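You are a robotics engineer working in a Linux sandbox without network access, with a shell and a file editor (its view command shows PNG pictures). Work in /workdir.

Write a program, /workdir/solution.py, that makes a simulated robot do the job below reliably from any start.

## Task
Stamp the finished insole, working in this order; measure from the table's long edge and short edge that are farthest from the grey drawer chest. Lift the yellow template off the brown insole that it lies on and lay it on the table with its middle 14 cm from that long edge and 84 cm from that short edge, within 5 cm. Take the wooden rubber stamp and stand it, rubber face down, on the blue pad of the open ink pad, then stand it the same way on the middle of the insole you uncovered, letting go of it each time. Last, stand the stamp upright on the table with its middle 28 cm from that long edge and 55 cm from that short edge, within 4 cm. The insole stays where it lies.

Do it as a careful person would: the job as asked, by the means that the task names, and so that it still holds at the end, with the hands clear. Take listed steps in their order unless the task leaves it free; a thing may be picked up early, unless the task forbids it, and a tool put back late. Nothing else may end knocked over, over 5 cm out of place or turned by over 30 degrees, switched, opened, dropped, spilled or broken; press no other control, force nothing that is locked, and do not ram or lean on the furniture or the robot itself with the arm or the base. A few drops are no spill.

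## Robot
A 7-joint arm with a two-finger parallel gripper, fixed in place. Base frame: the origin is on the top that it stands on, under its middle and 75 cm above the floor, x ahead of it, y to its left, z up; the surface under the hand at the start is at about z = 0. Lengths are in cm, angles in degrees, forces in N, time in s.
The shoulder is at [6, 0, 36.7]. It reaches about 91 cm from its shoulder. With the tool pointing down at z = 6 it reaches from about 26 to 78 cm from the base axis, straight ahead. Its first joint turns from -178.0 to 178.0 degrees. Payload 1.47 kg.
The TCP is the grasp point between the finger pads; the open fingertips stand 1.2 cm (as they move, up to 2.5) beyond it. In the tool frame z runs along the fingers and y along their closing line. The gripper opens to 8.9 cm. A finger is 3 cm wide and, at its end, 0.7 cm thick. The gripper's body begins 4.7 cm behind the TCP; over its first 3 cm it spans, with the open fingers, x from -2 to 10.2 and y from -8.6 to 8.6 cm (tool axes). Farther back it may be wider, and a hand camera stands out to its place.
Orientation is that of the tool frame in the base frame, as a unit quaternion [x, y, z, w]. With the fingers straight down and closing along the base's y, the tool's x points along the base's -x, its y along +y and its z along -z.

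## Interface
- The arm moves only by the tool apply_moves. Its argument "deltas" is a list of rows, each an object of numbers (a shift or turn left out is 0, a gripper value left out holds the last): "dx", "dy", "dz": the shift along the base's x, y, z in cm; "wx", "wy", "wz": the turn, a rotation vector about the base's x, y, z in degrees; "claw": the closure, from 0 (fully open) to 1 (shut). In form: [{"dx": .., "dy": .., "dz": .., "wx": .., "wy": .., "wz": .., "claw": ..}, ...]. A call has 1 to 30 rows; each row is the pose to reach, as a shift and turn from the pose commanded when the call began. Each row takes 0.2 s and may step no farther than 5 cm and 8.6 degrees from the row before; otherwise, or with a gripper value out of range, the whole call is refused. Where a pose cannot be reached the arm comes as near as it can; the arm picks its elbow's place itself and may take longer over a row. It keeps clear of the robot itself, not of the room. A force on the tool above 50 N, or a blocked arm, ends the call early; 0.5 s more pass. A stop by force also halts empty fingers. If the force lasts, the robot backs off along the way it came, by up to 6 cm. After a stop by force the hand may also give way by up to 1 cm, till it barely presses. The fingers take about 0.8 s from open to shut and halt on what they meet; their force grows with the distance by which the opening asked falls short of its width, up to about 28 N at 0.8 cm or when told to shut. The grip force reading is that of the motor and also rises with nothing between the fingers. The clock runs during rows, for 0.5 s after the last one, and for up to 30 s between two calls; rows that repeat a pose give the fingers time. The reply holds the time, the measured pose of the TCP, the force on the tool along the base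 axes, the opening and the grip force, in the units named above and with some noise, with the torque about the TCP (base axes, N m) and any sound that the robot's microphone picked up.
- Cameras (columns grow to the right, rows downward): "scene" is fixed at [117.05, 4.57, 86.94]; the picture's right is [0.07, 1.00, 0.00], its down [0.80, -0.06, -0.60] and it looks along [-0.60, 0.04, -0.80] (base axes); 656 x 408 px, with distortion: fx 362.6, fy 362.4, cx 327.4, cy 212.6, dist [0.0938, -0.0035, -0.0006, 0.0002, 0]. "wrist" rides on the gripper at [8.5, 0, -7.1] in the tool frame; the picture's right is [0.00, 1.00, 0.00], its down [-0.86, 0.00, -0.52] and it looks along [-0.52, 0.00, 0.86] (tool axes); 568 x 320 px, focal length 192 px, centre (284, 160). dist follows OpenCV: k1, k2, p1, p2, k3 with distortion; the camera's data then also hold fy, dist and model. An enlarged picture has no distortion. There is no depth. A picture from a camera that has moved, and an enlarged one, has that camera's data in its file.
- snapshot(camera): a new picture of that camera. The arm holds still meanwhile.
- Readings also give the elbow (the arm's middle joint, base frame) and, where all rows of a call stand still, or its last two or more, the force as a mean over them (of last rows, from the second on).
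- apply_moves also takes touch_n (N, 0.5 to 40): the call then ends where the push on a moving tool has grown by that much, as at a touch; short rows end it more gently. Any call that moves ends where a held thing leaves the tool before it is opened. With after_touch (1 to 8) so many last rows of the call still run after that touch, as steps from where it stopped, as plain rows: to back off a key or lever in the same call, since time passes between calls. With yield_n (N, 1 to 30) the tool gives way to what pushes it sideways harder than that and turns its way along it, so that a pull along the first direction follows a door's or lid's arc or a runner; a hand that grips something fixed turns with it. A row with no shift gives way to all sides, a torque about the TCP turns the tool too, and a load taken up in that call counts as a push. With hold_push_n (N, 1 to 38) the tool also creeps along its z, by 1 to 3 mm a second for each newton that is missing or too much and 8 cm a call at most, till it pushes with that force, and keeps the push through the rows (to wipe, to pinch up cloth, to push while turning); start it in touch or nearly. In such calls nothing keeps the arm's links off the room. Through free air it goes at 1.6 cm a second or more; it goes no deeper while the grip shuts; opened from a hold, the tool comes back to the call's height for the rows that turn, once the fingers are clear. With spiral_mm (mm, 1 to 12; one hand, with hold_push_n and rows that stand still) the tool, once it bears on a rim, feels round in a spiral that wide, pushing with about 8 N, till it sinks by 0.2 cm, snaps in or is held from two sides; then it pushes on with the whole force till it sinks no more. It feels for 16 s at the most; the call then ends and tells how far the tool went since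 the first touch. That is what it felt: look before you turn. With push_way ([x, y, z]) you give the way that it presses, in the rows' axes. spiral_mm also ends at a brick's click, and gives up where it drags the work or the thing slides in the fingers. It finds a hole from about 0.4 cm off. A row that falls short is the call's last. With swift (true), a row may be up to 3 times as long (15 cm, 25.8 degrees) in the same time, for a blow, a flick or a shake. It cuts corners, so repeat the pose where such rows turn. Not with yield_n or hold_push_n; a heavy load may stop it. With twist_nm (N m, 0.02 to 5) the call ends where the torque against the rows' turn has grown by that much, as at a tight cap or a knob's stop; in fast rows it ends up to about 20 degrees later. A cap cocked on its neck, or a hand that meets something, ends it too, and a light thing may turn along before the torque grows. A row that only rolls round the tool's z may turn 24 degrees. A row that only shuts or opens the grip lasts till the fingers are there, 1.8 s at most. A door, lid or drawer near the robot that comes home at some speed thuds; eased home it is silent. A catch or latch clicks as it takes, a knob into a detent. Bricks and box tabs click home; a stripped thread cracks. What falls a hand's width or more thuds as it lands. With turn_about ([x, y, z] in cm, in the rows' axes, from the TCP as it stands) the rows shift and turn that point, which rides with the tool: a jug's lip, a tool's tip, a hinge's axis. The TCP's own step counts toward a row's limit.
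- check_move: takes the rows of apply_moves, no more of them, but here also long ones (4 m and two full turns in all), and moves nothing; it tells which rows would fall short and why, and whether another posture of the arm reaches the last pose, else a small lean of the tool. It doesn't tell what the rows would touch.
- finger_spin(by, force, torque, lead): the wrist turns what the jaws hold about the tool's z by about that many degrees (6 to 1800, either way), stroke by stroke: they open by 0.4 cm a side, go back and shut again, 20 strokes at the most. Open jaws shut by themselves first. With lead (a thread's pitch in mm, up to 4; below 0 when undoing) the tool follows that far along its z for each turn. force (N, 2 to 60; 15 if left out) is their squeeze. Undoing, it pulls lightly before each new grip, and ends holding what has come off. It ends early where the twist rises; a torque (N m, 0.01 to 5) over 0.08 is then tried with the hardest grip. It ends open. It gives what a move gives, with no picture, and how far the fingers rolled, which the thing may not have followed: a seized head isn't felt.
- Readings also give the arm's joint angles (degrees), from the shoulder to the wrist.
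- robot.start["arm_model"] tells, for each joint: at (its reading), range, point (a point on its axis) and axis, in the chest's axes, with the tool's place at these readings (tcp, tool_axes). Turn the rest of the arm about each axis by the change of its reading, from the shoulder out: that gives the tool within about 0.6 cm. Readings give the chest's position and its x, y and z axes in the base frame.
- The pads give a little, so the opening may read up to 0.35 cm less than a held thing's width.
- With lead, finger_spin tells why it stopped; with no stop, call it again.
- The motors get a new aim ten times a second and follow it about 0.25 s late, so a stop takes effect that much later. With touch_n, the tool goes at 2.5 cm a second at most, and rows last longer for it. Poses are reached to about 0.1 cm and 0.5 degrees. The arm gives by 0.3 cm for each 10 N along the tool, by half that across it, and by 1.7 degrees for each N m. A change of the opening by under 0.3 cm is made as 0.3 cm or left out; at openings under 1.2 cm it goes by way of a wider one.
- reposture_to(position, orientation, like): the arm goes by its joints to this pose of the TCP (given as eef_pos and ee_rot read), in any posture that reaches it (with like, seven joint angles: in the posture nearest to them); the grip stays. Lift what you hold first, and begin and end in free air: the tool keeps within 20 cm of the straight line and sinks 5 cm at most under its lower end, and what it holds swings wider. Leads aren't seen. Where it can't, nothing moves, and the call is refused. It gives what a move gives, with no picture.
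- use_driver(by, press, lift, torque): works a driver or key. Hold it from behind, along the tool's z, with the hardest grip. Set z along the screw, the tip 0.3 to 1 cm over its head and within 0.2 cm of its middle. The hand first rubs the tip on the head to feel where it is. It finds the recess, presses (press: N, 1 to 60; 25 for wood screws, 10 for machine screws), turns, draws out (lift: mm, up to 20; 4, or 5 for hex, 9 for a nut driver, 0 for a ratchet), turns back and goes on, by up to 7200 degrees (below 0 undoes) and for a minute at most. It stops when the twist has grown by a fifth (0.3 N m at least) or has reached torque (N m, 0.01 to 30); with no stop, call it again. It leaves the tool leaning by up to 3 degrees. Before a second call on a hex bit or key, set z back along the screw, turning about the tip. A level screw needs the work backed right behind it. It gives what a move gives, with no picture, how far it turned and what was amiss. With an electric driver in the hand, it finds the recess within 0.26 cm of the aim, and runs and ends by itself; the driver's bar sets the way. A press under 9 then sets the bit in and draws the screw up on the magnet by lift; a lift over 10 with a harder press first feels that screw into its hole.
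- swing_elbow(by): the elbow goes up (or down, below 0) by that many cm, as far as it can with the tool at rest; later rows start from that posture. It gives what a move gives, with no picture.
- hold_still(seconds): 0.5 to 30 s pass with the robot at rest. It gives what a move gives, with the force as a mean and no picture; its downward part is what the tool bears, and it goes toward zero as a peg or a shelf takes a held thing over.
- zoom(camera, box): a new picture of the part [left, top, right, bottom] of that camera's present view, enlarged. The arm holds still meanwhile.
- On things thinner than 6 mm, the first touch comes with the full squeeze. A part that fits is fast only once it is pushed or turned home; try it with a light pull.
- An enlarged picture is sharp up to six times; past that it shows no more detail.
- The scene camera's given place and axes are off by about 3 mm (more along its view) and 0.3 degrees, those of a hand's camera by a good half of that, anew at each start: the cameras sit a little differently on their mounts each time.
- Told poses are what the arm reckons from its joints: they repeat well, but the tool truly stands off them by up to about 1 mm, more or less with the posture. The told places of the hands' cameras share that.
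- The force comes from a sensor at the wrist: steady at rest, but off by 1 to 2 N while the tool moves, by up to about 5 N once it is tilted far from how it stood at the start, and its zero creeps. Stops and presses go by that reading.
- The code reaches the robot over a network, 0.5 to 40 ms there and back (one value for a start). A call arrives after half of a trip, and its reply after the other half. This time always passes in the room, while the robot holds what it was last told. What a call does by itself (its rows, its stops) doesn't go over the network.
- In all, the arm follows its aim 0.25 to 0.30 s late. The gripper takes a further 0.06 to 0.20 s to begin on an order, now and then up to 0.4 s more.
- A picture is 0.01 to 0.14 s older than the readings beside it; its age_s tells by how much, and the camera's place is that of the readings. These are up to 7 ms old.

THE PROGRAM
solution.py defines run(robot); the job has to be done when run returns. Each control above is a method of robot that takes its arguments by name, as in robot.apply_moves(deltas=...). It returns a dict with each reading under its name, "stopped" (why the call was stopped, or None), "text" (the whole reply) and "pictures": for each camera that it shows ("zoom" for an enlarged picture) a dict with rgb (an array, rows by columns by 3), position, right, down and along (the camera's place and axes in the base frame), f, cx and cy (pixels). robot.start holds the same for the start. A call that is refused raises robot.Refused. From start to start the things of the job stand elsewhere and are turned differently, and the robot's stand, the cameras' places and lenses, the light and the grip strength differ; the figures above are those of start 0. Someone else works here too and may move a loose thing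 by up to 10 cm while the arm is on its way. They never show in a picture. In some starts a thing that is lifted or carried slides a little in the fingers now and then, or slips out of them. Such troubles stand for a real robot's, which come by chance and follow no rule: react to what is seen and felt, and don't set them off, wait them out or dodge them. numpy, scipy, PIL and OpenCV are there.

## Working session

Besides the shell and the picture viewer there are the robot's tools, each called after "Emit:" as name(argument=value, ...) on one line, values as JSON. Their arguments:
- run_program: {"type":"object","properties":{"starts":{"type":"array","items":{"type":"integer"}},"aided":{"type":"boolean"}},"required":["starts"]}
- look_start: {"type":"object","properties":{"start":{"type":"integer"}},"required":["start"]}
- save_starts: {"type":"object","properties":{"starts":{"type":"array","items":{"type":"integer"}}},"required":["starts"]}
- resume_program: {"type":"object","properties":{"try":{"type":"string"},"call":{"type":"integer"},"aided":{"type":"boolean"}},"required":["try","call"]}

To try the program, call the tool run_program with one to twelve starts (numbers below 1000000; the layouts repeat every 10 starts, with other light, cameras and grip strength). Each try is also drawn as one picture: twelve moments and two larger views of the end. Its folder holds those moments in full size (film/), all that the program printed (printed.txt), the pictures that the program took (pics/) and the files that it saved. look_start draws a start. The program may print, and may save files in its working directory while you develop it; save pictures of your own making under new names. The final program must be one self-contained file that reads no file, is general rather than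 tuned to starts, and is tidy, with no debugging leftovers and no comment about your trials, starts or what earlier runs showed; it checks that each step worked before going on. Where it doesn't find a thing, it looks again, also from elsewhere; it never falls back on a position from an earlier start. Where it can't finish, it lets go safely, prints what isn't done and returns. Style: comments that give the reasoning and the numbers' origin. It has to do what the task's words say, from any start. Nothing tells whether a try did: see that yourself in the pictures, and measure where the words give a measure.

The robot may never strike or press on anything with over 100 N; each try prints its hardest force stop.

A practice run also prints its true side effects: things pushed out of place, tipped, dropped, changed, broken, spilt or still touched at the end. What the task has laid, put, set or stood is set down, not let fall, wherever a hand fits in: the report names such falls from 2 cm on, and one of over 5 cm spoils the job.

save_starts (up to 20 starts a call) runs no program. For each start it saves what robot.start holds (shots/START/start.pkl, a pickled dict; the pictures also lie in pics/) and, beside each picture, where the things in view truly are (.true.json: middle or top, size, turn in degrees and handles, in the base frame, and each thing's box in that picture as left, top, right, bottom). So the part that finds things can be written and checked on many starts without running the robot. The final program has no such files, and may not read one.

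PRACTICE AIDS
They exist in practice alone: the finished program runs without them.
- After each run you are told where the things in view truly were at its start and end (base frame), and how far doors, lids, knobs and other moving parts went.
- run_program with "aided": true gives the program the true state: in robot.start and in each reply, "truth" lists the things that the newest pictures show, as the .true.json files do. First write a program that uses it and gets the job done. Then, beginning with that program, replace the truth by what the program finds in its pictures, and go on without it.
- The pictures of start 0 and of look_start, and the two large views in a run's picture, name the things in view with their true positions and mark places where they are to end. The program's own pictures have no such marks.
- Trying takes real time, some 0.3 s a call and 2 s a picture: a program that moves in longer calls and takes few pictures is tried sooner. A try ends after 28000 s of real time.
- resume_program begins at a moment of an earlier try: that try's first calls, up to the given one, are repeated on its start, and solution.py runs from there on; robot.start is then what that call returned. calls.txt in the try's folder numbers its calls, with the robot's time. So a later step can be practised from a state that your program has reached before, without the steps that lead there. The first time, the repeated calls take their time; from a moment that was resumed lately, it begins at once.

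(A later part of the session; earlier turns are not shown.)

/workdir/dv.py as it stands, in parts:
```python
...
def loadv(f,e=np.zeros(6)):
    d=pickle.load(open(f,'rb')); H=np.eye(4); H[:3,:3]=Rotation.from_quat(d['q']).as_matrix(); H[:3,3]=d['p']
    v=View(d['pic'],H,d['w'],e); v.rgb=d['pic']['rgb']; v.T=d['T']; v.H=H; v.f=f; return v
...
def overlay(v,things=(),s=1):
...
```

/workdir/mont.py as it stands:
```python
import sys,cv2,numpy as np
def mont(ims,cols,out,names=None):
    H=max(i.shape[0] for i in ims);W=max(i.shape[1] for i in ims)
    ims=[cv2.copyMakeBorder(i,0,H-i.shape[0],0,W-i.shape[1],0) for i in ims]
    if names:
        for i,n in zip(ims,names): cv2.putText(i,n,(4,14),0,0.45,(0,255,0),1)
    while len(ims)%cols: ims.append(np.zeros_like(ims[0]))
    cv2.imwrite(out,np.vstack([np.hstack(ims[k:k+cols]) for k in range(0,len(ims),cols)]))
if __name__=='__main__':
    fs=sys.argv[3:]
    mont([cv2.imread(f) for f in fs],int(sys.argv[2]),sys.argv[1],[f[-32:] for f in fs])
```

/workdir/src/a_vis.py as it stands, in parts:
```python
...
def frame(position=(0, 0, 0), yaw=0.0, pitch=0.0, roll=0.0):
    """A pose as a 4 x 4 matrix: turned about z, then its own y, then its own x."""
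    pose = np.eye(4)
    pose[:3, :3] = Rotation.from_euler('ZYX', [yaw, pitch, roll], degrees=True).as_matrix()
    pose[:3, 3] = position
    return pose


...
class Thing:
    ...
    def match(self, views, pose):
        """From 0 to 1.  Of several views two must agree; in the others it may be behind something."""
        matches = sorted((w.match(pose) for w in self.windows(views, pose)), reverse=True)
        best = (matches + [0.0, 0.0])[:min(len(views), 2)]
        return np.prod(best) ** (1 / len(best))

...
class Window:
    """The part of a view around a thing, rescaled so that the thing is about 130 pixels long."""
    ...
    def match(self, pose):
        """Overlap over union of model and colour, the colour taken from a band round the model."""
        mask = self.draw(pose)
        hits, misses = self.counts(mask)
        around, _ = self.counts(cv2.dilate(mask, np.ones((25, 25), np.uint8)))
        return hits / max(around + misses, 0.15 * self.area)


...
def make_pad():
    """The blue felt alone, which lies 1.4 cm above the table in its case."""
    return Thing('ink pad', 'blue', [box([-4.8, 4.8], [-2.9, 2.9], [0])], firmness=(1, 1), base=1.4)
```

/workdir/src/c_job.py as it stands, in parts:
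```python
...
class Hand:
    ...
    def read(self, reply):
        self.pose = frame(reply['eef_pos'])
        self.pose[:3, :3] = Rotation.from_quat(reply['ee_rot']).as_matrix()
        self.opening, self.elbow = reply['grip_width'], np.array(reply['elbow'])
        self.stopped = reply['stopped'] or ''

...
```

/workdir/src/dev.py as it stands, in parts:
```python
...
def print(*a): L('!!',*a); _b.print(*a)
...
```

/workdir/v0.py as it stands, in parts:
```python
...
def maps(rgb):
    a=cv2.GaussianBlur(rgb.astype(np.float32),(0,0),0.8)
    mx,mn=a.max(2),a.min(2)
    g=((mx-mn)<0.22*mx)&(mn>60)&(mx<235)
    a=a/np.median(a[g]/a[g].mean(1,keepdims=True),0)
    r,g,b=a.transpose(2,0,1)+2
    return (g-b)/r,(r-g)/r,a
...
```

```bash
cd /workdir && cat src/b_map.py; cat src/dev.py; cat lg.sh sm.sh sc.py dv.py pk.py mk.sh; ls runs/015_start25 | head -30
```

```text
def measure_insole(view, near):
    """The whole, single insole nearest to a place, as a flat Thing with x along it; or None."""
    offsets = np.arange(-28, 28, 0.2)
    grid = np.stack(np.broadcast_arrays(near[0] + offsets[:, None], near[1] + offsets, INSOLE_TOP), -1)
    labels, count = ndimage.label(
        ndimage.binary_opening(view.sample(view.maps['leather'], grid) > 0, iterations=3))
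    cut_off = labels[ndimage.binary_dilation(view.sample(view.clear, grid) < 0.5, iterations=3)]
    patches = [grid[labels == k] for k in range(1, count + 1) if k not in cut_off]
    for patch in sorted(patches, key=lambda patch: np.linalg.norm(patch.mean(0) - near)):
        pose = frame(patch.mean(0), heading(np.linalg.eigh(np.cov(patch[:, :2].T))[1][:, 1]))
        local = placed(np.linalg.inv(pose), patch)
        pose = pose @ frame((local.min(0) + local.max(0)) / 2)
        local = placed(np.linalg.inv(pose), patch)[:, :2].astype(np.float32)
        length, width = np.ptp(local, axis=0)
        # An insole is about 25 by 9 cm, and one that lay under the template is close to that place.
        if 22 < length < 29 and 7.5 < width < 11 and np.linalg.norm(pose[:3, 3] - near) < 17:
            slices = [local[abs(local[:, 0] - x) < length / 16] for x in np.arange(-4, 5) * length / 9]
            insole = Thing('insole', 'leather', [prism(cv2.convexHull(part)[:, 0], [0]) for part in slices],
                           firmness=(1, 1), base=INSOLE_TOP)
            insole.pose = pose
            return insole
    return None


# ---------------------------------------------------------------- the table

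def find_corner(views):
    """The corner that the task measures from, with x out over the short edge and y over the long one.

    The grey drawer chest stands behind the robot and to its right, so the edges meant are the long
    one on the robot's left and the short one ahead.  They show as grey table beside red floor.
    """
    points = []
    for view in views:
        table, floor = (cv2.morphologyEx((view.maps[name] > 0).astype(np.uint8), cv2.MORPH_OPEN,
                                         np.ones((5, 5), np.uint8)) for name in ('table', 'floor'))
        rim = table > cv2.erode(table, np.ones((3, 3), np.uint8))
        rows, cols = np.nonzero(rim & (cv2.dilate(floor, np.ones((7, 7), np.uint8)) > 0))
        points.append(view.on_plane(np.c_[cols, rows] + 0.5, 0))
    points = np.vstack(points)

    def edge(normal):
        """The fullest line across this normal: (its points, its offset)."""
        offsets = points @ normal
        bins = np.arange(15, 150, 0.25)
        counts = np.convolve(np.histogram(offsets, bins)[0], np.ones(3), 'same')
        return counts.max(), bins[counts.argmax()] + 0.125

    yaw = max(np.arange(-30, 30, 0.25), key=lambda a: edge(direction(a))[0] + edge(direction(a + 90))[0])
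    (on_short, x), (on_long, y) = edge(direction(yaw)), edge(direction(yaw + 90))
    return frame(yaw=yaw) @ frame((x, y, 0)) if min(on_short, on_long) > 30 else None


class Clutter:
    """Where other things may stand on the table, in cells of 1 cm.

    Space counts as free once a picture has shown table, floor or a thing of the job through it.
    What is left after views from several sides holds everything else, with room to spare.
    """

    def __init__(self):
        self.cells = np.moveaxis(np.mgrid[0:110, -50:50, 0.3:19], 0, -1).astype(np.float32)
        self.looks = np.zeros(self.cells.shape[:3], int)
        self.free = np.zeros(self.cells.shape[:3], bool)
        self.height = np.zeros(self.cells.shape[:2])

    def carve(self, view):
        through = np.maximum.reduce([view.maps[k] for k in ('table', 'floor', 'template', 'wood')]) > 0
        # Closing mends the seams between these colours; opening drops their specks on the stacks.
        through = cv2.morphologyEx(through.astype(np.uint8), cv2.MORPH_CLOSE, np.ones((3, 3), np.uint8))
        through = cv2.morphologyEx(through, cv2.MORPH_OPEN, np.ones((5, 5), np.uint8))
        state = view.sample((1.0 + through) * view.clear, self.cells)
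        self.looks += state > 0.9
        self.free |= state > 1.9
        self.update()

    def exempt(self, thing):
        """Take out a thing that is known to be flat."""
        self.free[ndimage.binary_dilation(self.footprint(thing), iterations=2)] = True
        self.update()

    def update(self, beside=None):
        """Renew the heights; `beside` is a thing of the job that is to count as clutter for now."""
        # Nothing floats: a cell needs another under it, and things overhang by 45 degrees at most.
        solid = ~self.free
        for k in range(1, solid.shape[2]):
            solid[:, :, k] &= ndimage.maximum_filter(solid[:, :, k - 1], 3)
        solid &= self.looks >= 2
        self.height = (solid * (self.cells[..., 2] + 0.7)).max(2)
        if beside:
            top = placed(beside.pose, beside.points)[:, 2].max()
            self.height = np.maximum(self.height, top * self.footprint(beside))
        self.close, self.near = (ndimage.maximum_filter(self.height, size) for size in (3, 9))

    def index(self, points):
        cells = np.rint(points[..., :2] - self.cells[0, 0, 0, :2]).astype(int)
        return tuple(np.moveaxis(np.clip(cells, 0, np.array(self.height.shape) - 1), -1, 0))

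    def footprint(self, thing):
        mask = np.zeros(self.height.shape, np.uint8)
        for piece in thing.pieces:
            fill(mask, np.transpose(self.index(placed(thing.pose, piece)))[:, ::-1] + 0.5, 1)
        return mask > 0

    def risk(self, points):
        """A cost for having these points where they are: high within 1 cm of a thing, low within 4 cm."""
        at, z = self.index(points), points[:, 2]
        close, near = (np.clip(top + (top > 0) - z, 0, 3).sum() for top in (self.close[at], self.near[at]))
        return 0.5 * close + 0.1 * near + 20 * np.clip(-z, 0, 1).sum()


# ======== dev harness
import pickle as _pk, builtins as _b, traceback as _tb
_LOG=open('log.txt','w',buffering=1)
def L(*a): _b.print(*a,file=_LOG)
def print(*a): L('!!',*a); _b.print(*a)
class Proxy:
    def __init__(s,r):
        s._r=r; s.start=r.start; s.Refused=r.Refused; s.T={}; s.n=0; s.c=0; s.last=r.start; s.note(r.start)
    def note(s,r):
        for t in r.get('truth',[]):
            n=t['name']+('_top' if 'top' in t else '')
            if n in('right marking template','rubber stamp','ink pad_top','right insole'):
                c=np.array(t.get('centre',t.get('top')))
                if n not in s.T or np.linalg.norm(c-s.T[n][0])>0.15 or abs(wrap(t['yaw']-s.T[n][1]))>2 or t.get('tilt')!=s.T[n][2]: L('      *',n[-8:],c,t['yaw'],t.get('tilt'))
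                s.T[n]=(c,t['yaw'],t.get('tilt'))
    def __getattr__(s,k):
        def f(**kw):
            s.c+=1; r=getattr(s._r,k)(**kw)
            if 'eef_pos' in r:
                s.last=r; H=frame(r['eef_pos']); H[:3,:3]=Rotation.from_quat(r['ee_rot']).as_matrix()
                L('  #%d'%s.c,k[:5],r['t'],r['eef_pos'],'y%.0f l%.0f'%(hand_yaw(H),180-tilt(H)),'F',r['wrist_force'],'w',r['grip_width'],r['grip_force'],'j',np.round(r['joint angles']).astype(int).tolist(),'E',np.round(r['elbow']).astype(int).tolist(),r['text'][:120].split('\n')[0] if k=='swing_elbow' else '',(r['stopped'] or '')[:90],[x for x in r if 'out of reach' in x or 'sound' in x])
            if k=='check_move': L('  #%d'%s.c,'check',r['text'][:150].replace('\n',' '))
            s.note(r)
            if k=='snapshot':
                _pk.dump(dict(pic=r['pictures']['wrist'],T=dict(s.T),p=s.last['eef_pos'],q=s.last['ee_rot'],w=s.last['grip_width']),open(f'd{s.n:03d}_pic.pkl','wb')); L('  #%d'%s.c,'pic',s.n); s.n+=1
            return r
        return f
def _ps(th,p):
    return 'None' if p is None else '%s ypr%s tilt %.0f'%(th.centre(p).round(2),Rotation.from_matrix(p[:3,:3]).as_euler('ZYX',degrees=True).round(),tilt(p))
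def _hs(p): return 'None' if p is None else '%s y%.0f l%.0f'%(p[:3,3].round(1),hand_yaw(p),180-tilt(p))
def _wrap(cls,name,show):
    old=getattr(cls,name)
    def new(self,*a,**k):
        r=old(self,*a,**k); m=show(self,a,r)
        if m: L(name.upper(),m)
        return r
    setattr(cls,name,new)
_wrap(Thing,'search',lambda s,a,r:(s.name,_ps(s,r[0]),round(float(r[1]),2)))
_wrap(Job,'update',lambda s,a,r:(a[0].name,_ps(a[0],a[0].pose),round(float(a[0].match(a[1],a[0].pose)),2)))
_wrap(Job,'plan',lambda s,a,r:(_hs(r[0]),_ps(a[0],r[1])))
_wrap(Job,'take',lambda s,a,r:(bool(r),_ps(a[0],a[0].pose)))
_wrap(Job,'survey',lambda s,a,r:(s.corner[:2,3].round(2),_ps(s.template,s.template_goal)))
_wrap(Job,'find_insole',lambda s,a,r:_ps(s.insole,s.insole.pose))
_wrap(Job,'bring',lambda s,a,r:('done',a[0].name,round(min(a[0].gap(a[0].pose,(a[2].pose@g if len(a)>2 else g)) for g in a[1]),2)))
_wrap(Hold,'slide',lambda s,a,r:'%.2f'%r)
_wrap(Thing,'match',lambda s,a,r:(s.name,round(float(r),2)) if len(a[0])==1 and a[1] is s.pose and (s.name in('stamp','template') or r<0.75) else None)
_run=run
def run(robot):
    try: _run(Proxy(robot))
    except Exception: L(_tb.format_exc()); raise
# lg.sh run from-pattern
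sed -n "/$2/,\$p" $1/log.txt | sed 's/ j \[[^]]*\] E \[[^]]*\]//; s/ *\[\]$//; s/ apply [0-9.]*//' | grep -v -e ' pic ' -e 'check every' -e swing -e ', 2[01]\.[0-9]*\] y' -e '^SEARCH' | cut -c1-125
# condensed log: sm.sh run
grep -v -e '^  #' -e '^      \*' -e '^SEARCH' $1/log.txt | awk '/^SLIDE/{s=s" "$2;next}{if(s){print "  slide"s;s=""}print}' | cut -c1-150
import sys,re,numpy as np
for run in sys.argv[1:]:
    T={}; w=9; pw=9; ev=[]; maxF=0; E=[]; held=False
    for l in open(run+'/log.txt'):
        m=re.match(r'  #(\d+) (\w+) [\d.]+ \[(.*?)\].* F \[(.*?)\] w ([\d.]+) ([\d.]+)',l)
        if m:
            n=m[1]; pw=w; w=float(m[5]); pheld=held; held=float(m[6])>10 or w<5.9
            maxF=max(maxF,np.linalg.norm(eval(m[4])))
            e=re.search(r' E \[(.*?)\]',l)
            if e: E.append(eval(e[1]))
            if pheld and not held: rel=True
            if 'stopped' in l and 'push' not in l and 'touch' not in l and 'grown' not in l and 'force on the to' not in l: ev.append('#'+n+' '+l[l.index('stopped'):][:60].strip())
        m=re.match(r'      \* (.{8}) \[(.*?)\] (\S+) (\S+)',l)
        if m:
            c=np.array(m[2].split(),float); k=m[1].strip()
            if k in T:
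                d=np.linalg.norm((c-T[k][0])[:2]); dz=T[k][0][2]-c[2]
                if d>1 and (not held and not pheld or k in('pad_top','t insole')): ev.append('#%s %s moved %.1f'%(n,k,d))
                if dz>0.9 and pheld and not held: ev.append('#%s %s fell %.1f'%(n,k,dz))
                if k=='er stamp' and m[4]!='None' and float(m[4])>15 and T[k][1]<=15: ev.append('#%s stamp tilt %s'%(n,m[4]))
            T[k]=(c,float(m[4]) if m[4]!='None' else 0)
        if l.startswith("BRING ('done', 'stamp'"):
            s=T['er stamp']; ev.append('S(pad %.1f ins %.1f goal %.1f z%.1f t%d)'%(np.linalg.norm((s[0]-T['pad_top'][0])[:2]),np.linalg.norm((s[0]-T['t insole'][0])[:2]),np.linalg.norm(s[0][:2]-[60,7]),s[0][2],s[1]))
        if l.startswith('!!') and 'is stamped' not in l: ev.append(l[7:24].strip())
        if l.startswith('TAKE (False'): ev.append('#%s take failed'%n)
        if l.startswith('PLAN (\'None'): ev.append('no plan')
    s=' '.join(ev); s=re.sub(r'S\(pad (\d\.\d) ins \d\d.\d goal \S+',r'PAD(\1',s); s=re.sub(r'S\(pad \S+ ins (\d\.\d) goal \S+',r'INS(\1',s); s=re.sub(r'S\(pad \S+ ins \S+ goal (\d\.\d)',r'END(\1',s); s=re.sub(r'S\(pad \S+ ins \S+ goal (\d\.\d)',r'END(\1',s)
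    print(run[5:],'tpl %.1f'%np.linalg.norm(T['template'][0][:2]-[31,21]),'F%.0f'%maxF,'Ey%s'%(np.min(E,0)[:2] if E else ''),s)
import sys,glob,pickle,time,importlib.util,numpy as np,cv2
from mont import mont

exec(''.join(open('/workdir/src/'+f).read() for f in('a_vis.py','b_map.py','c_job.py')))
def loadv(f,e=np.zeros(6)):
    d=pickle.load(open(f,'rb')); H=np.eye(4); H[:3,:3]=Rotation.from_quat(d['q']).as_matrix(); H[:3,3]=d['p']
    v=View(d['pic'],H,d['w'],e); v.rgb=d['pic']['rgb']; v.T=d['T']; v.H=H; v.f=f; return v
def get(run,tag):
    g=glob.glob(f'{run}/d*_{tag}.pkl'); return loadv(g[0]) if g else None
def overlay(v,things=(),s=1):
    im=cv2.resize(v.rgb[...,::-1],None,fx=s,fy=s,interpolation=cv2.INTER_CUBIC)
    def out(m,c):
        cs,_=cv2.findContours(m,cv2.RETR_LIST,cv2.CHAIN_APPROX_NONE); cv2.drawContours(im,cs,-1,c,1)
    out(cv2.resize((v.clear==0).astype(np.uint8),None,fx=s,fy=s),(255,0,255))
    for th,pose in things:
        m=np.zeros(im.shape[:2],np.uint8)
        for p in th.pieces: fill(m,v.project(placed(pose,p))*s,1)
        out(m,(0,255,0))
    return im
def hmap(h,s=5):
    im=cv2.applyColorMap((np.clip(h/20,0,1)*255).astype(np.uint8),cv2.COLORMAP_TURBO); im[h==0]=255
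    im=cv2.resize(im,None,fx=s,fy=s,interpolation=0)
    for x in range(0,110,10): im[x*s,::3]=0; cv2.putText(im,str(x),(0,x*s+10),0,0.35,(0,0,0))
    for y in range(0,100,10): im[::3,y*s]=0; cv2.putText(im,str(y-50),(y*s,10),0,0.35,(0,0,0))
    return im
RUNS=sorted(glob.glob('runs/00[678]_start*'))
import sys,pickle,cv2
from mont import mont
fs=sys.argv[3:]
s=1
mont([pickle.load(open(f,'rb'))['pic']['rgb'][...,::-1].copy() for f in fs],int(sys.argv[2]),sys.argv[1],[f[-32:] for f in fs])
cd /workdir; cat src/a_vis.py src/b_map.py src/c_job.py > clean.py; cat clean.py "$@" > solution.py; python3 -c "compile(open('solution.py').read(),'s','exec')"
calls.txt
d000_pic.pkl
d001_pic.pkl
d002_pic.pkl
d003_pic.pkl
d004_pic.pkl
d005_pic.pkl
d006_pic.pkl
d007_pic.pkl
d008_pic.pkl
d009_pic.pkl
d010_pic.pkl
d011_pic.pkl
d012_pic.pkl
d013_pic.pkl
d014_pic.pkl
d015_pic.pkl
d016_pic.pkl
d017_pic.pkl
d018_pic.pkl
d019_pic.pkl
d020_pic.pkl
d021_pic.pkl
d022_pic.pkl
d023_pic.pkl
d024_pic.pkl
d025_pic.pkl
d026_pic.pkl
d027_pic.pkl
d028_pic.pkl
```

```bash
cd /workdir && grep -n "" runs/015_start25/log.txt | sed -n 1,400p | cut -c1-260 | awk 'NR>=150 && NR<=290'
```

```text
150:SEARCH ('ink pad', 'None', 0.0)
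151:MATCH ('ink pad', 0.06)
152:UPDATE ('ink pad', '[47.16 -0.32  1.41] ypr[-6.  0. -0.] tilt 0', 0.06)
153:  #89 apply 122.0 [58.08, 4.98, 8.65] y198 l0 F [-0.5, 0.1, -0.5] w 2.43 26.0 j [24, 34, -18, 116, 18, 33, -25] E [26, 7, 58]   []
154:      * er stamp [58.1  4.9  6.4] -139.0 2
155:  #90 pic 28
156:SLIDE 0.23
157:MATCH ('ink pad', 0.06)
158:SEARCH ('ink pad', 'None', 0.0)
159:MATCH ('ink pad', 0.06)
160:UPDATE ('ink pad', '[47.16 -0.32  1.41] ypr[-6.  0. -0.] tilt 0', 0.06)
161:  #91 apply 123.6 [54.44, 3.61, 8.77] y182 l0 F [-0.3, 0.0, -1.0] w 2.43 26.3 j [27, 30, -21, 124, 21, 30, -13] E [24, 7, 60]   []
162:      * er stamp [54.4  3.4  6.5] -155.0 5
163:  #92 pic 29
164:SLIDE 0.39
165:  #93 apply 125.1 [50.79, 1.75, 8.64] y168 l0 F [-0.5, -0.2, -0.6] w 2.43 25.4 j [29, 26, -25, 132, 24, 27, -3] E [22, 6, 61]   []
166:      * er stamp [50.7  1.5  6.4] -170.0 5
167:  #94 pic 30
168:SLIDE 0.37
169:  #95 apply 126.6 [47.21, -0.35, 8.7] y152 l0 F [-0.2, -0.2, -0.7] w 2.43 25.9 j [33, 22, -30, 139, 28, 24, 7] E [20, 6, 62]   []
170:      * er stamp [47.1 -0.5  6.4] 174.0 5
171:  #96 pic 31
172:SLIDE 0.36
173:  #97 apply 128.4 [47.24, -0.38, 7.7] y152 l0 F [-0.4, 0.1, 0.6] w 2.43 25.5 j [31, 24, -28, 139, 30, 23, 6] E [21, 6, 62]  stopped in row 6: the force on the tool changed by as much as was asked; the commanded pos []
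174:      * er stamp [47.1 -0.6  5.4] 175.0 5
175:  #98 apply 129.4 [47.23, -0.37, 7.7] y152 l0 F [-0.3, 0.5, 0.4] w 2.43 26.4 j [31, 24, -28, 139, 30, 23, 6] E [21, 6, 62]  stopped in row 2: the force on the tool changed by as much as was asked; the commanded pos []
176:  #99 apply 130.8 [47.23, -0.37, 7.7] y152 l0 F [-0.1, 0.3, -0.3] w 6.21 0.0 j [31, 24, -28, 139, 30, 23, 6] E [21, 6, 62]   []
177:      * er stamp [47.  -0.9  5.3] 174.0 0
178:  #100 apply 132.2 [47.23, -0.36, 13.68] y152 l0 F [-0.6, 0.2, -0.1] w 6.21 0.1 j [39, 13, -38, 140, 16, 30, 16] E [16, 4, 64]   []
179:  #101 apply 134.3 [41.63, -9.69, 21.02] y175 l13 F [-0.3, -0.6, -0.4] w 6.24 0.1 j [30, -22, -51, 157, -29, 27, 9] E [1, -7, 65]   []
180:  #102 apply 135.1 [40.64, -11.27, 21.0] y180 l15 F [-0.5, -0.6, -0.4] w 6.21 0.1 j [28, -25, -54, 159, -32, 26, 2] E [0, -8, 65]   []
181:  #103 pic 32
182:  #104 apply 138.1 [40.96, 10.59, 21.02] y179 l15 F [-0.7, -0.5, -0.2] w 6.21 0.1 j [40, -17, -24, 159, -28, 25, 41] E [4, -4, 66]   []
183:  #105 pic 33
184:UPDATE ('stamp', '[46.83 -0.83  5.3 ] ypr[-8.  1. -0.] tilt 1', 0.84)
185:SEARCH ('ink pad', '[47.23 -0.43  1.4 ] ypr[-7. -0.  0.] tilt 0', 0.7)
186:UPDATE ('ink pad', '[47.23 -0.41  1.41] ypr[-7.  0. -0.] tilt 0', 0.7)
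187:BRING ('done', 'stamp', np.float64(0.69))
188:  #106 apply 140.5 [40.62, 10.35, 21.01] y179 l15 F [-0.5, -0.7, -0.3] w 6.21 0.0 j [39, -18, -24, 160, -28, 25, 41] E [4, -5, 66]   []
189:  #107 pic 34
190:  #108 apply 142.8 [40.18, -11.77, 20.97] y179 l15 F [-0.6, -0.3, -0.1] w 6.21 0.1 j [26, -25, -54, 159, -32, 26, 2] E [-1, -8, 64]   []
191:  #109 swing 144.1 [40.25, -11.66, 20.96] y179 l15 F [-0.4, -0.7, 0.0] w 6.21 0.1 j [3, -18, -26, 161, -6, 22, -16] E [1, -3, 66] t: 144.1  ['out of reach, approached as far as the arm can']
192:  #110 pic 35
193:UPDATE ('stamp', '[46.73 -0.79  5.36] ypr[-7.  2. -0.] tilt 2', 0.83)
194:  #111 check every row is in reach
195:PLAN ('[46.8 -0.8  7.7] y180 l0', '[47.83 19.14  4.65] ypr[-89.   0.   0.] tilt 0')
196:  #112 apply 145.3 [40.26, -11.67, 20.98] y179 l15 F [-0.3, -0.6, -0.2] w 6.21 0.1 j [3, -18, -26, 161, -6, 22, -16] E [1, -3, 66]   []
197:  #113 apply 147.7 [46.75, -0.95, 20.97] y180 l0 F [-0.2, -0.1, -0.5] w 6.21 0.1 j [12, -1, -14, 140, 0, 42, -1] E [11, 0, 66]   []
198:  #114 apply 152.0 [46.82, -0.63, 13.71] y180 l0 F [-0.3, -0.4, -0.2] w 6.21 0.0 j [12, 10, -12, 142, 4, 28, -4] E [16, 1, 65]   []
199:  #115 pic 36
200:MATCH ('stamp', 0.81)
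201:  #116 apply 155.8 [46.82, -0.77, 7.69] y180 l0 F [-0.5, 0.1, 0.1] w 6.21 0.1 j [9, 21, -9, 141, 9, 19, -8] E [21, 2, 62]   []
202:  #117 apply 156.9 [46.8, -0.77, 7.68] y180 l0 F [-0.4, 0.0, 0.1] w 2.64 25.9 j [9, 21, -9, 141, 9, 19, -8] E [21, 2, 62]   []
203:      * er stamp [47.  -0.8  5.3] 174.0 1
204:TAKE (True, '[46.64 -0.77  5.42] ypr[-7.  2. -0.] tilt 2')
205:  #118 pic 37
206:  #119 apply 157.8 [46.73, -0.75, 8.69] y180 l0 F [-0.2, 0.1, -0.9] w 2.64 0.4 j [10, 19, -10, 141, 8, 21, -8] E [20, 2, 63]   []
207:      * er stamp [46.8 -0.8  5.6] 170.0 1
208:      * er stamp [46.8 -0.8  5.3] 168.0 0
209:  #120 pic 38
210:SLIDE 0.18
211:  #121 apply 159.4 [47.04, 3.12, 8.74] y164 l0 F [-0.6, -0.9, 0.2] w 2.59 25.6 j [18, 19, -12, 141, 10, 20, 13] E [20, 3, 63]   []
212:      * er stamp [47.1  3.1  5.3] 152.0 1
213:      *  pad_top [47.2  1.6  1.4] 166.0 None
214:  #122 pic 39
215:SLIDE 0.19
216:  #123 apply 160.9 [47.28, 7.2, 8.72] y147 l0 F [-0.5, -0.4, 2.2] w 2.59 25.5 j [26, 20, -14, 139, 13, 22, 33] E [20, 5, 62]   []
217:      * er stamp [47.3  7.1  5.3] 135.0 0
218:      *  pad_top [47.   5.8  1.4] 150.0 None
219:      * t insole [48.5 21.8  0.6] -87.0 0
220:  #124 pic 40
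221:SLIDE 0.20
222:MATCH ('insole', 0.67)
223:  #125 apply 162.4 [47.39, 11.13, 8.69] y131 l1 F [-1.0, -1.9, 3.1] w 2.59 25.9 j [34, 22, -17, 137, 15, 23, 54] E [20, 7, 62]   []
224:      * er stamp [47.4 11.   5.3] 119.0 0
225:      *  pad_top [47.4  9.8  1.4] 142.0 None
226:      * t insole [49.4 24.4  0.5] -78.0 1
227:  #126 pic 41
228:SLIDE 0.20
229:MATCH ('insole', 0.49)
230:SEARCH ('insole', '[49.19 24.09  0.8 ] ypr[104.  -0.  -0.] tilt 0', 0.91)
231:UPDATE ('insole', '[49.19 24.09  0.8 ] ypr[104.  -0.  -0.] tilt 0', 0.91)
232:!! The insole was moved.
233:  #127 apply 163.6 [47.4, 11.13, 8.69] y131 l1 F [-1.0, -1.2, 3.2] w 2.59 26.2 j [34, 22, -17, 137, 15, 23, 53] E [20, 7, 62]   []
234:  #128 pic 42
235:SLIDE 0.23
236:  #129 apply 164.9 [47.82, 14.22, 8.7] y126 l1 F [-1.5, -2.6, 5.8] w 2.59 26.1 j [38, 24, -17, 134, 15, 24, 62] E [20, 9, 62]   []
237:      * er stamp [47.9 14.1  5.3] 113.0 0
238:      *  pad_top [47.8 12.9  1.4] 137.0 None
239:      * t insole [50.  25.7  0.5] -67.0 1
240:  #130 pic 43
241:SLIDE 0.20
242:MATCH ('insole', 0.52)
243:UPDATE ('insole', '[49.81 25.33  0.8 ] ypr[114.  -0.  -0.] tilt 0', 0.91)
244:!! The insole was moved.
245:  #131 apply 166.0 [47.83, 14.26, 8.7] y126 l1 F [-1.5, -2.1, 5.6] w 2.59 26.0 j [38, 24, -17, 134, 15, 24, 62] E [20, 9, 62]   []
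246:  #132 pic 44
247:SLIDE 0.23
248:  #133 apply 167.5 [48.59, 17.84, 8.7] y124 l1 F [-0.9, -3.0, 6.7] w 2.59 25.8 j [42, 26, -18, 130, 15, 26, 68] E [20, 11, 61]   []
249:      * template [30.7 22.6  0.5] -57.0 1
250:      * er stamp [48.6 17.7  5.2] 112.0 0
251:      *  pad_top [48.5 16.5  1.4] 135.0 None
252:      * t insole [51.1 27.2  0.5] -57.0 1
253:  #134 pic 45
254:SLIDE 0.23
255:MATCH ('insole', 0.45)
256:UPDATE ('insole', '[51.   26.97  0.8 ] ypr[124.   0.   0.] tilt 0', 0.92)
257:!! The insole was moved.
258:  #135 apply 168.5 [48.59, 17.86, 8.7] y124 l1 F [-0.9, -3.0, 6.5] w 2.59 26.3 j [42, 26, -18, 130, 15, 26, 68] E [20, 11, 61]   []
259:  #136 pic 46
260:SLIDE 0.20
261:  #137 apply 169.9 [49.42, 20.9, 8.68] y127 l1 F [-1.6, -4.1, 9.5] w 2.59 25.4 j [43, 28, -16, 126, 14, 28, 69] E [20, 12, 60]   []
262:      * template [30.2 23.1  0.5] -56.0 1
263:      * er stamp [49.5 20.8  5.2] 113.0 0
264:      *  pad_top [49.4 19.5  1.4] 136.0 None
265:      * t insole [52.1 28.8  0.5] -48.0 1
266:  #138 pic 47
267:SLIDE 0.26
268:MATCH ('insole', 0.44)
269:UPDATE ('insole', '[51.93 28.61  0.8 ] ypr[133.   0.   0.] tilt 0', 0.91)
270:!! The insole was moved.
271:  #139 apply 171.0 [49.43, 20.92, 8.67] y127 l1 F [-1.8, -3.6, 9.5] w 2.59 25.5 j [43, 28, -16, 125, 14, 28, 70] E [20, 12, 60]   []
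272:  #140 pic 48
273:SLIDE 0.26
274:  #141 apply 172.3 [50.28, 23.44, 8.55] y131 l1 F [-1.3, -3.3, 8.1] w 2.48 26.5 j [44, 31, -15, 121, 13, 30, 68] E [21, 13, 59]   []
275:      * er stamp [50.4 23.3  5.2] 110.0 0
276:      *  pad_top [50.2 22.   1.4] 133.0 None
277:      * t insole [52.8 30.3  0.5] -40.0 1
278:  #142 pic 49
279:SLIDE 0.34
280:!! The stamp slid in the fingers.
281:  #143 apply 173.4 [50.16, 23.57, 10.24] y131 l1 F [-0.4, -0.2, -0.6] w 2.48 25.6 j [45, 29, -16, 121, 12, 32, 69] E [20, 12, 60]   []
282:      * er stamp [50.3 23.4  6.9] 111.0 0
283:  #144 pic 50
284:  #145 apply 174.7 [51.15, 25.97, 10.59] y136 l1 F [-0.1, -0.5, -0.7] w 2.48 25.6 j [44, 31, -14, 117, 12, 34, 67] E [21, 13, 59]   []
285:      * er stamp [51.3 25.8  7.3] 115.0 0
286:  #146 pic 51
287:  #147 apply 176.0 [51.96, 28.56, 10.65] y140 l2 F [-0.5, -0.6, -0.8] w 2.48 25.9 j [45, 33, -13, 112, 10, 36, 66] E [21, 14, 58]   []
288:      * er stamp [52.1 28.4  7.3] 119.0 0
289:  #148 pic 52
290:  #149 apply 178.8 [51.99, 28.47, 7.99] y140 l1 F [-0.6, -0.4, -0.5] w 2.48 25.3 j [44, 37, -12, 111, 11, 33, 65] E [22, 14, 57]  stopped in row 11: the force on the tool changed by as much as was asked; the commanded po []
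```

```bash
cd /workdir && cat > t_rel.py <<'EOF'
import sys,re,glob,numpy as np
# relative motion of a held thing against the hand, from the truth logs
for run in sorted(glob.glob('runs/01[0-5]_*')):
    try: lines=open(run+'/log.txt').read().split('\n')
    except: continue
    T={}; out=[]; held=None; cur=None; rel0=None; last=None
    def flush():
        pass
    ev=[]
    for i,l in enumerate(lines):
        m=re.match(r'  #(\d+) (\w+) [\d.]+ \[(.*?)\] y(\S+) l(\S+) F \[(.*?)\] w ([\d.]+) ([\d.]+)',l)
        if m: cur=(int(m[1]),np.array(eval(m[3])),float(m[7]),float(m[8]),float(m[5]))
        m2=re.match(r'      \* (.{8}) \[(.*?)\] (\S+) (\S+)',l)
        if m2: T[m2[1].strip()]=(np.array(m2[2].split(),float),m2[4])
        if l.startswith('TAKE (True'):
            held='template' if cur[2]>5 else 'er stamp'; rel0=T[held][0][2]-cur[1][2]; w0=cur[2]; seq=[]; ev.append((held,cur[0],seq,cur[4]))
        if l.startswith('SLIDE') and held:
            seq.append((round(rel0-(T[held][0][2]-cur[1][2]),1),float(l.split()[1]),round(cur[2]-w0,2),cur[3]))
        if l.startswith('!!') and 'slipped' in l and held: seq.append('OUT')
    for held,n,seq,lean in ev:
        big=[k for k,s in enumerate(seq) if s=='OUT' or s[0]>0.45 or s[1]>0.4 or s[3]<15]
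        if big:
            k=big[0]; print(run[5:],held[-5:],'#%d'%n,'l%d'%lean,'step',k,seq[max(k-1,0):k+2])
EOF
python3 t_rel.py; python3 - <<'EOF'
import sys; sys.path.insert(0,'/workdir')
import os; os.chdir('/workdir')
from dv import *
ims=[]
for k in (37,38,39):
    v=loadv(f'runs/015_start25/d{k:03d}_pic.pkl')
    im=v.rgb[...,::-1][90:270,190:380]
    ims.append(cv2.resize(im,None,fx=2.5,fy=2.5,interpolation=cv2.INTER_CUBIC))
for k in (37,38,39):
    v=loadv(f'runs/015_start25/d{k:03d}_pic.pkl')
    m=((v.maps['wood']+1)*127).astype(np.uint8)[90:270,190:380]
    ims.append(cv2.cvtColor(cv2.resize(m,None,fx=2.5,fy=2.5,interpolation=0),cv2.COLOR_GRAY2BGR))
cv2.imwrite('view/s25.png',np.vstack([np.hstack(ims[:3]),np.hstack(ims[3:])]))
EOF
```

```text
010_start20 stamp #52 l45 step 2 [(np.float64(0.1), 0.0, 0.0, 27.9), (np.float64(2.6), 0.0, -0.12, 0.1), (np.float64(2.6), 0.0, -0.42, 28.0)]
010_start20 stamp #140 l0 step 2 [(np.float64(-0.0), 0.07, 0.0, 27.9), (np.float64(1.8), 0.7, -0.12, 27.7)]
011_start21 plate #23 l5 step 4 [(np.float64(0.4), 0.19, 0.0, 25.2), (np.float64(0.5), 0.2, 0.0, 25.5)]
011_start22 stamp #54 l0 step 1 [(np.float64(0.1), 0.07, 0.0, 27.4), (np.float64(2.4), 1.76, -0.04, 28.2)]
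011_start22 stamp #105 l0 step 0 [(np.float64(0.1), 0.07, 0.0, 0.2), (np.float64(0.1), 0.13, 0.0, 28.3)]
011_start24 plate #94 l1 step 0 [(np.float64(0.4), 0.5, -0.2, 21.0)]
011_start24 plate #145 l2 step 0 ['OUT']
011_start25 plate #23 l4 step 0 [(np.float64(1.4), 1.22, -0.06, 22.4)]
011_start25 plate #113 l3 step 0 ['OUT']
011_start25 plate #128 l3 step 0 [(np.float64(1.3), 0.46, -0.16, 20.5)]
011_start25 plate #145 l3 step 0 [(np.float64(1.2), 0.99, -0.06, 24.2)]
011_start26 plate #23 l1 step 1 [(np.float64(0.0), 0.05, 0.0, 23.6), (np.float64(0.1), 0.58, -0.05, 22.0)]
011_start26 plate #49 l0 step 0 ['OUT']
011_start26 plate #65 l0 step 0 [(np.float64(1.1), 0.91, -0.04, 21.5)]
011_start26 plate #83 l0 step 0 [(np.float64(1.2), 0.18, -0.04, 23.3), (np.float64(1.3), 1.14, -0.09, 22.0)]
011_start26 plate #102 l0 step 1 [(np.float64(0.4), 0.11, 0.0, 22.7), (np.float64(1.2), 1.1, -0.09, 22.7)]
011_start26 stamp #164 l0 step 4 [(np.float64(0.1), 0.29, 0.0, 23.9), (np.float64(0.0), 0.44, -0.04, 23.8)]
011_start26 stamp #196 l0 step 5 [(np.float64(-0.1), 0.14, 0.0, 23.8), (np.float64(2.3), 1.21, -0.2, 24.1)]
011_start27 stamp #54 l15 step 3 [(np.float64(0.0), 0.07, 0.0, 27.7), (np.float64(2.5), 1.29, -0.24, 26.0)]
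011_start28 plate #41 l3 step 0 ['OUT']
012_start24 plate #25 l5 step 0 [(np.float64(0.6), 0.36, -0.12, 19.2), (np.float64(0.7), 0.36, -0.12, 19.5)]
012_start27 plate #24 l5 step 3 [(np.float64(0.4), 0.16, -0.12, 23.2), 'OUT']
012_start27 stamp #73 l15 step 0 [(np.float64(0.7), 0.43, 0.0, 21.1)]
012_start27 stamp #90 l15 step 2 [(np.float64(0.1), 0.07, 0.0, 27.5), (np.float64(2.4), 1.32, -0.2, 27.9)]
012_start27 stamp #147 l0 step 2 [(np.float64(-0.1), 0.29, 0.0, 28.1), (np.float64(-0.5), 0.72, -0.05, 28.0)]
013_start21 stamp #43 l35 step 1 [(np.float64(0.0), 0.06, 0.0, 27.9), (np.float64(0.7), 0.13, 0.0, 28.2), (np.float64(1.2), 0.19, 0.0, 28.2)]
013_start21 stamp #202 l10 step 1 [(np.float64(0.1), 0.07, 0.0, 27.3), (np.float64(0.7), 0.07, 0.0, 28.0), (np.float64(0.9), 0.07, 0.0, 27.9)]
014_start21 stamp #46 l50 step 1 [(np.float64(0.0), 0.09, 0.0, 27.7), (np.float64(0.6), 0.06, 0.0, 27.8), (np.float64(1.3), 0.13, 0.0, 28.6)]
014_start21 stamp #189 l35 step 1 [(np.float64(0.1), 0.06, 0.0, 27.5), (np.float64(1.1), 0.08, 0.0, 28.0), (np.float64(1.8), 0.11, 0.0, 28.2)]
014_start21 stamp #267 l25 step 1 [(np.float64(-0.0), 0.0, 0.0, 28.3), (np.float64(0.8), 0.0, 0.0, 28.0), (np.float64(1.5), 0.07, 0.0, 28.2)]
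014_start21 stamp #368 l40 step 1 [(np.float64(0.1), 0.0, 0.0, 27.9), (np.float64(0.5), 0.0, 0.0, 28.1), (np.float64(0.9), 0.0, 0.0, 28.1)]
015_start25 plate #27 l8 step 3 [(np.float64(0.4), 0.08, -0.08, 24.3), (np.float64(1.4), 0.5, -0.16, 22.1)]
015_start25 plate #52 l1 step 0 [(np.float64(1.3), 1.02, -0.11, 21.8)]
015_start25 stamp #117 l0 step 0 [(np.float64(1.0), 0.18, 0.0, 0.4), (np.float64(1.1), 0.19, -0.05, 25.6)]
015_start25 stamp #164 l0 step 0 [(np.float64(1.6), 1.02, -0.06, 26.2)]
015_start26 stamp #65 l15 step 1 [(np.float64(0.1), 0.0, 0.0, 23.5), 'OUT']
015_start28 plate #27 l7 step 0 [(np.float64(1.7), 0.77, -0.09, 22.0)]
015_start28 plate #49 l7 step 1 [(np.float64(0.1), 0.09, 0.0, 24.2), 'OUT']
015_start28 plate #73 l4 step 0 ['OUT']
015_start28 plate #93 l6 step 3 [(np.float64(0.2), 0.1, 0.0, 24.6), (np.float64(3.4), 1.41, -0.05, 1.5)]
015_start28 stamp #127 l15 step 0 [(np.float64(2.6), 0.34, -0.15, 25.5), (np.float64(2.6), 0.61, -0.15, 25.0)]
015_start29 plate #27 l9 step 4 [(np.float64(0.4), 0.24, -0.11, 24.3), (np.float64(0.5), 0.24, -0.11, 24.5)]
015_start30 stamp #99 l50 step 1 [(np.float64(0.0), 0.07, 0.0, 21.5), (np.float64(0.8), 0.2, 0.0, 21.4), (np.float64(1.7), 0.27, 0.0, 21.9)]
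015_start30 stamp #127 l25 step 1 [(np.float64(-0.1), 0.0, 0.0, 21.4), (np.float64(0.7), 0.0, 0.0, 22.3), (np.float64(1.4), 0.0, 0.0, 22.2)]
015_start30 stamp #160 l0 step 3 [(np.float64(0.0), 0.14, -0.04, 21.5), (np.float64(0.0), 0.41, -0.04, 21.9)]
015_start31 plate #27 l6 step 0 ['OUT']
015_start31 plate #43 l6 step 0 [(np.float64(1.0), 0.56, -0.32, 19.6)]
015_start33 plate #27 l6 step 1 [(np.float64(0.4), 0.24, -0.11, 24.9), (np.float64(0.6), 0.31, -0.11, 25.3), (np.float64(0.6), 0.39, -0.11, 25.1)]
```

View /workdir/view/s25.png

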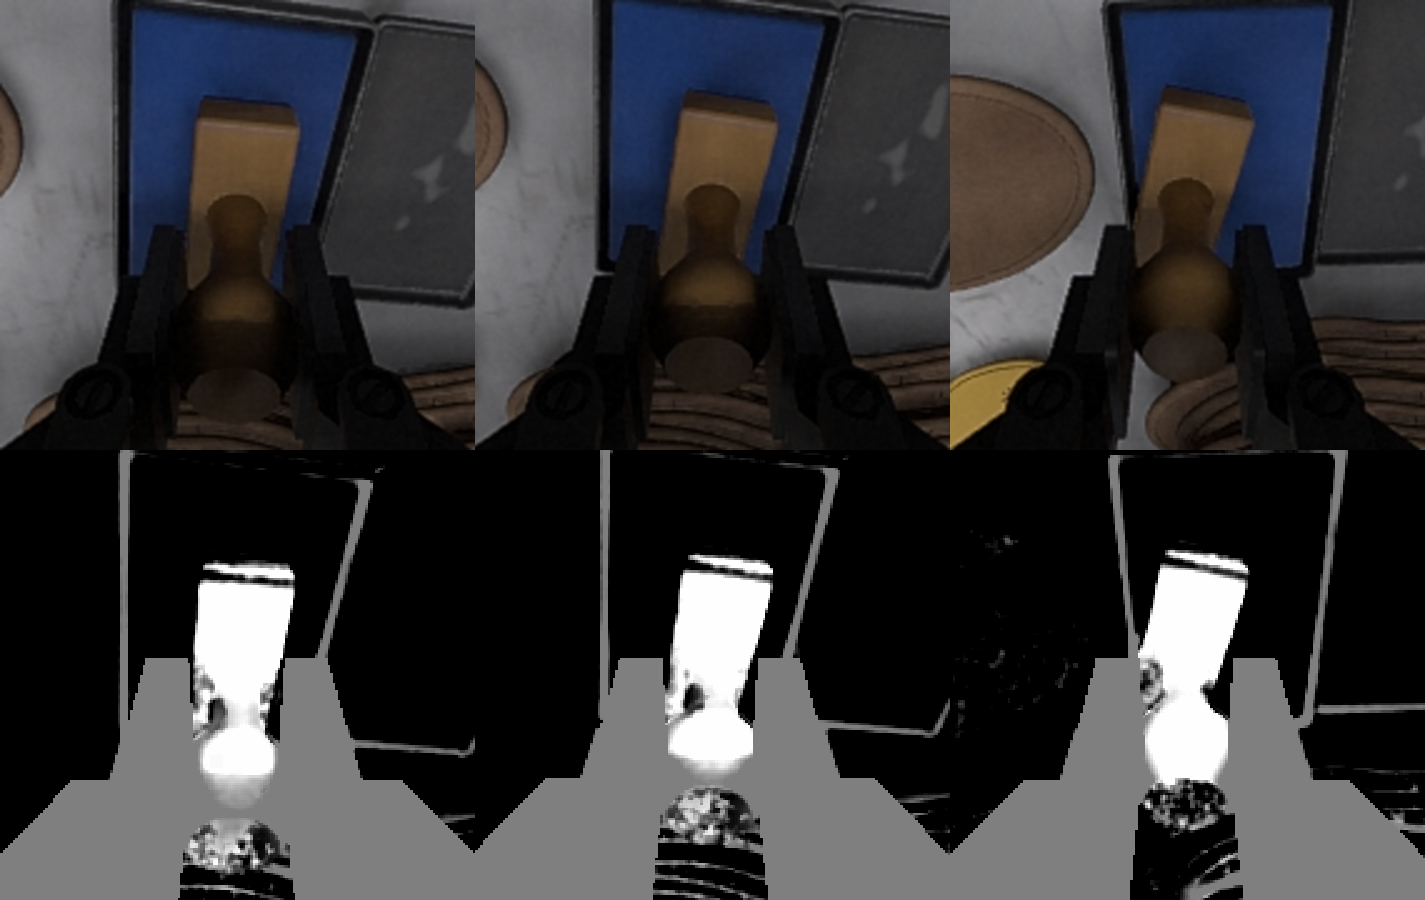

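```bash
cd /workdir && grep -h -A0 "MATCH ('ink pad'" runs/015_start*/log.txt | awk '{print $4}' | tr -d ')' | sort -n | tr '\n' ' '; echo; python3 - <<'EOF'
import sys,re; sys.path.insert(0,'/workdir')
import os; os.chdir('/workdir')
from dv import *
ims=[]
for run,ks in (('015_start25',range(26,32)),):
  for k in ks:
    v=loadv(f'runs/{run}/d{k:03d}_pic.pkl')
    pad=make_pad(); c,yaw,_=v.T['ink pad_top']; pad.pose=frame(c,yaw)
    w=Window(pad,v,pad.pose,2.5)
    im=overlay(v,[(pad,pad.pose)]); cv2.putText(im,'%d seen %.2f m %.2f'%(k,w.seen,w.match(pad.pose)),(5,20),0,0.6,(0,0,255),2)
    ims.append(im)
cv2.imwrite('view/pad.png',np.vstack([np.hstack(ims[:2]),np.hstack(ims[2:4]),np.hstack(ims[4:])]))
EOF
```

```text
                      0.0 0.0 0.04 0.04 0.06 0.06 0.06 0.06 0.06 0.06 0.13 0.13 0.14 0.14 0.29 0.29 0.32 0.32 0.42 0.42 0.46 0.46 0.72 
```

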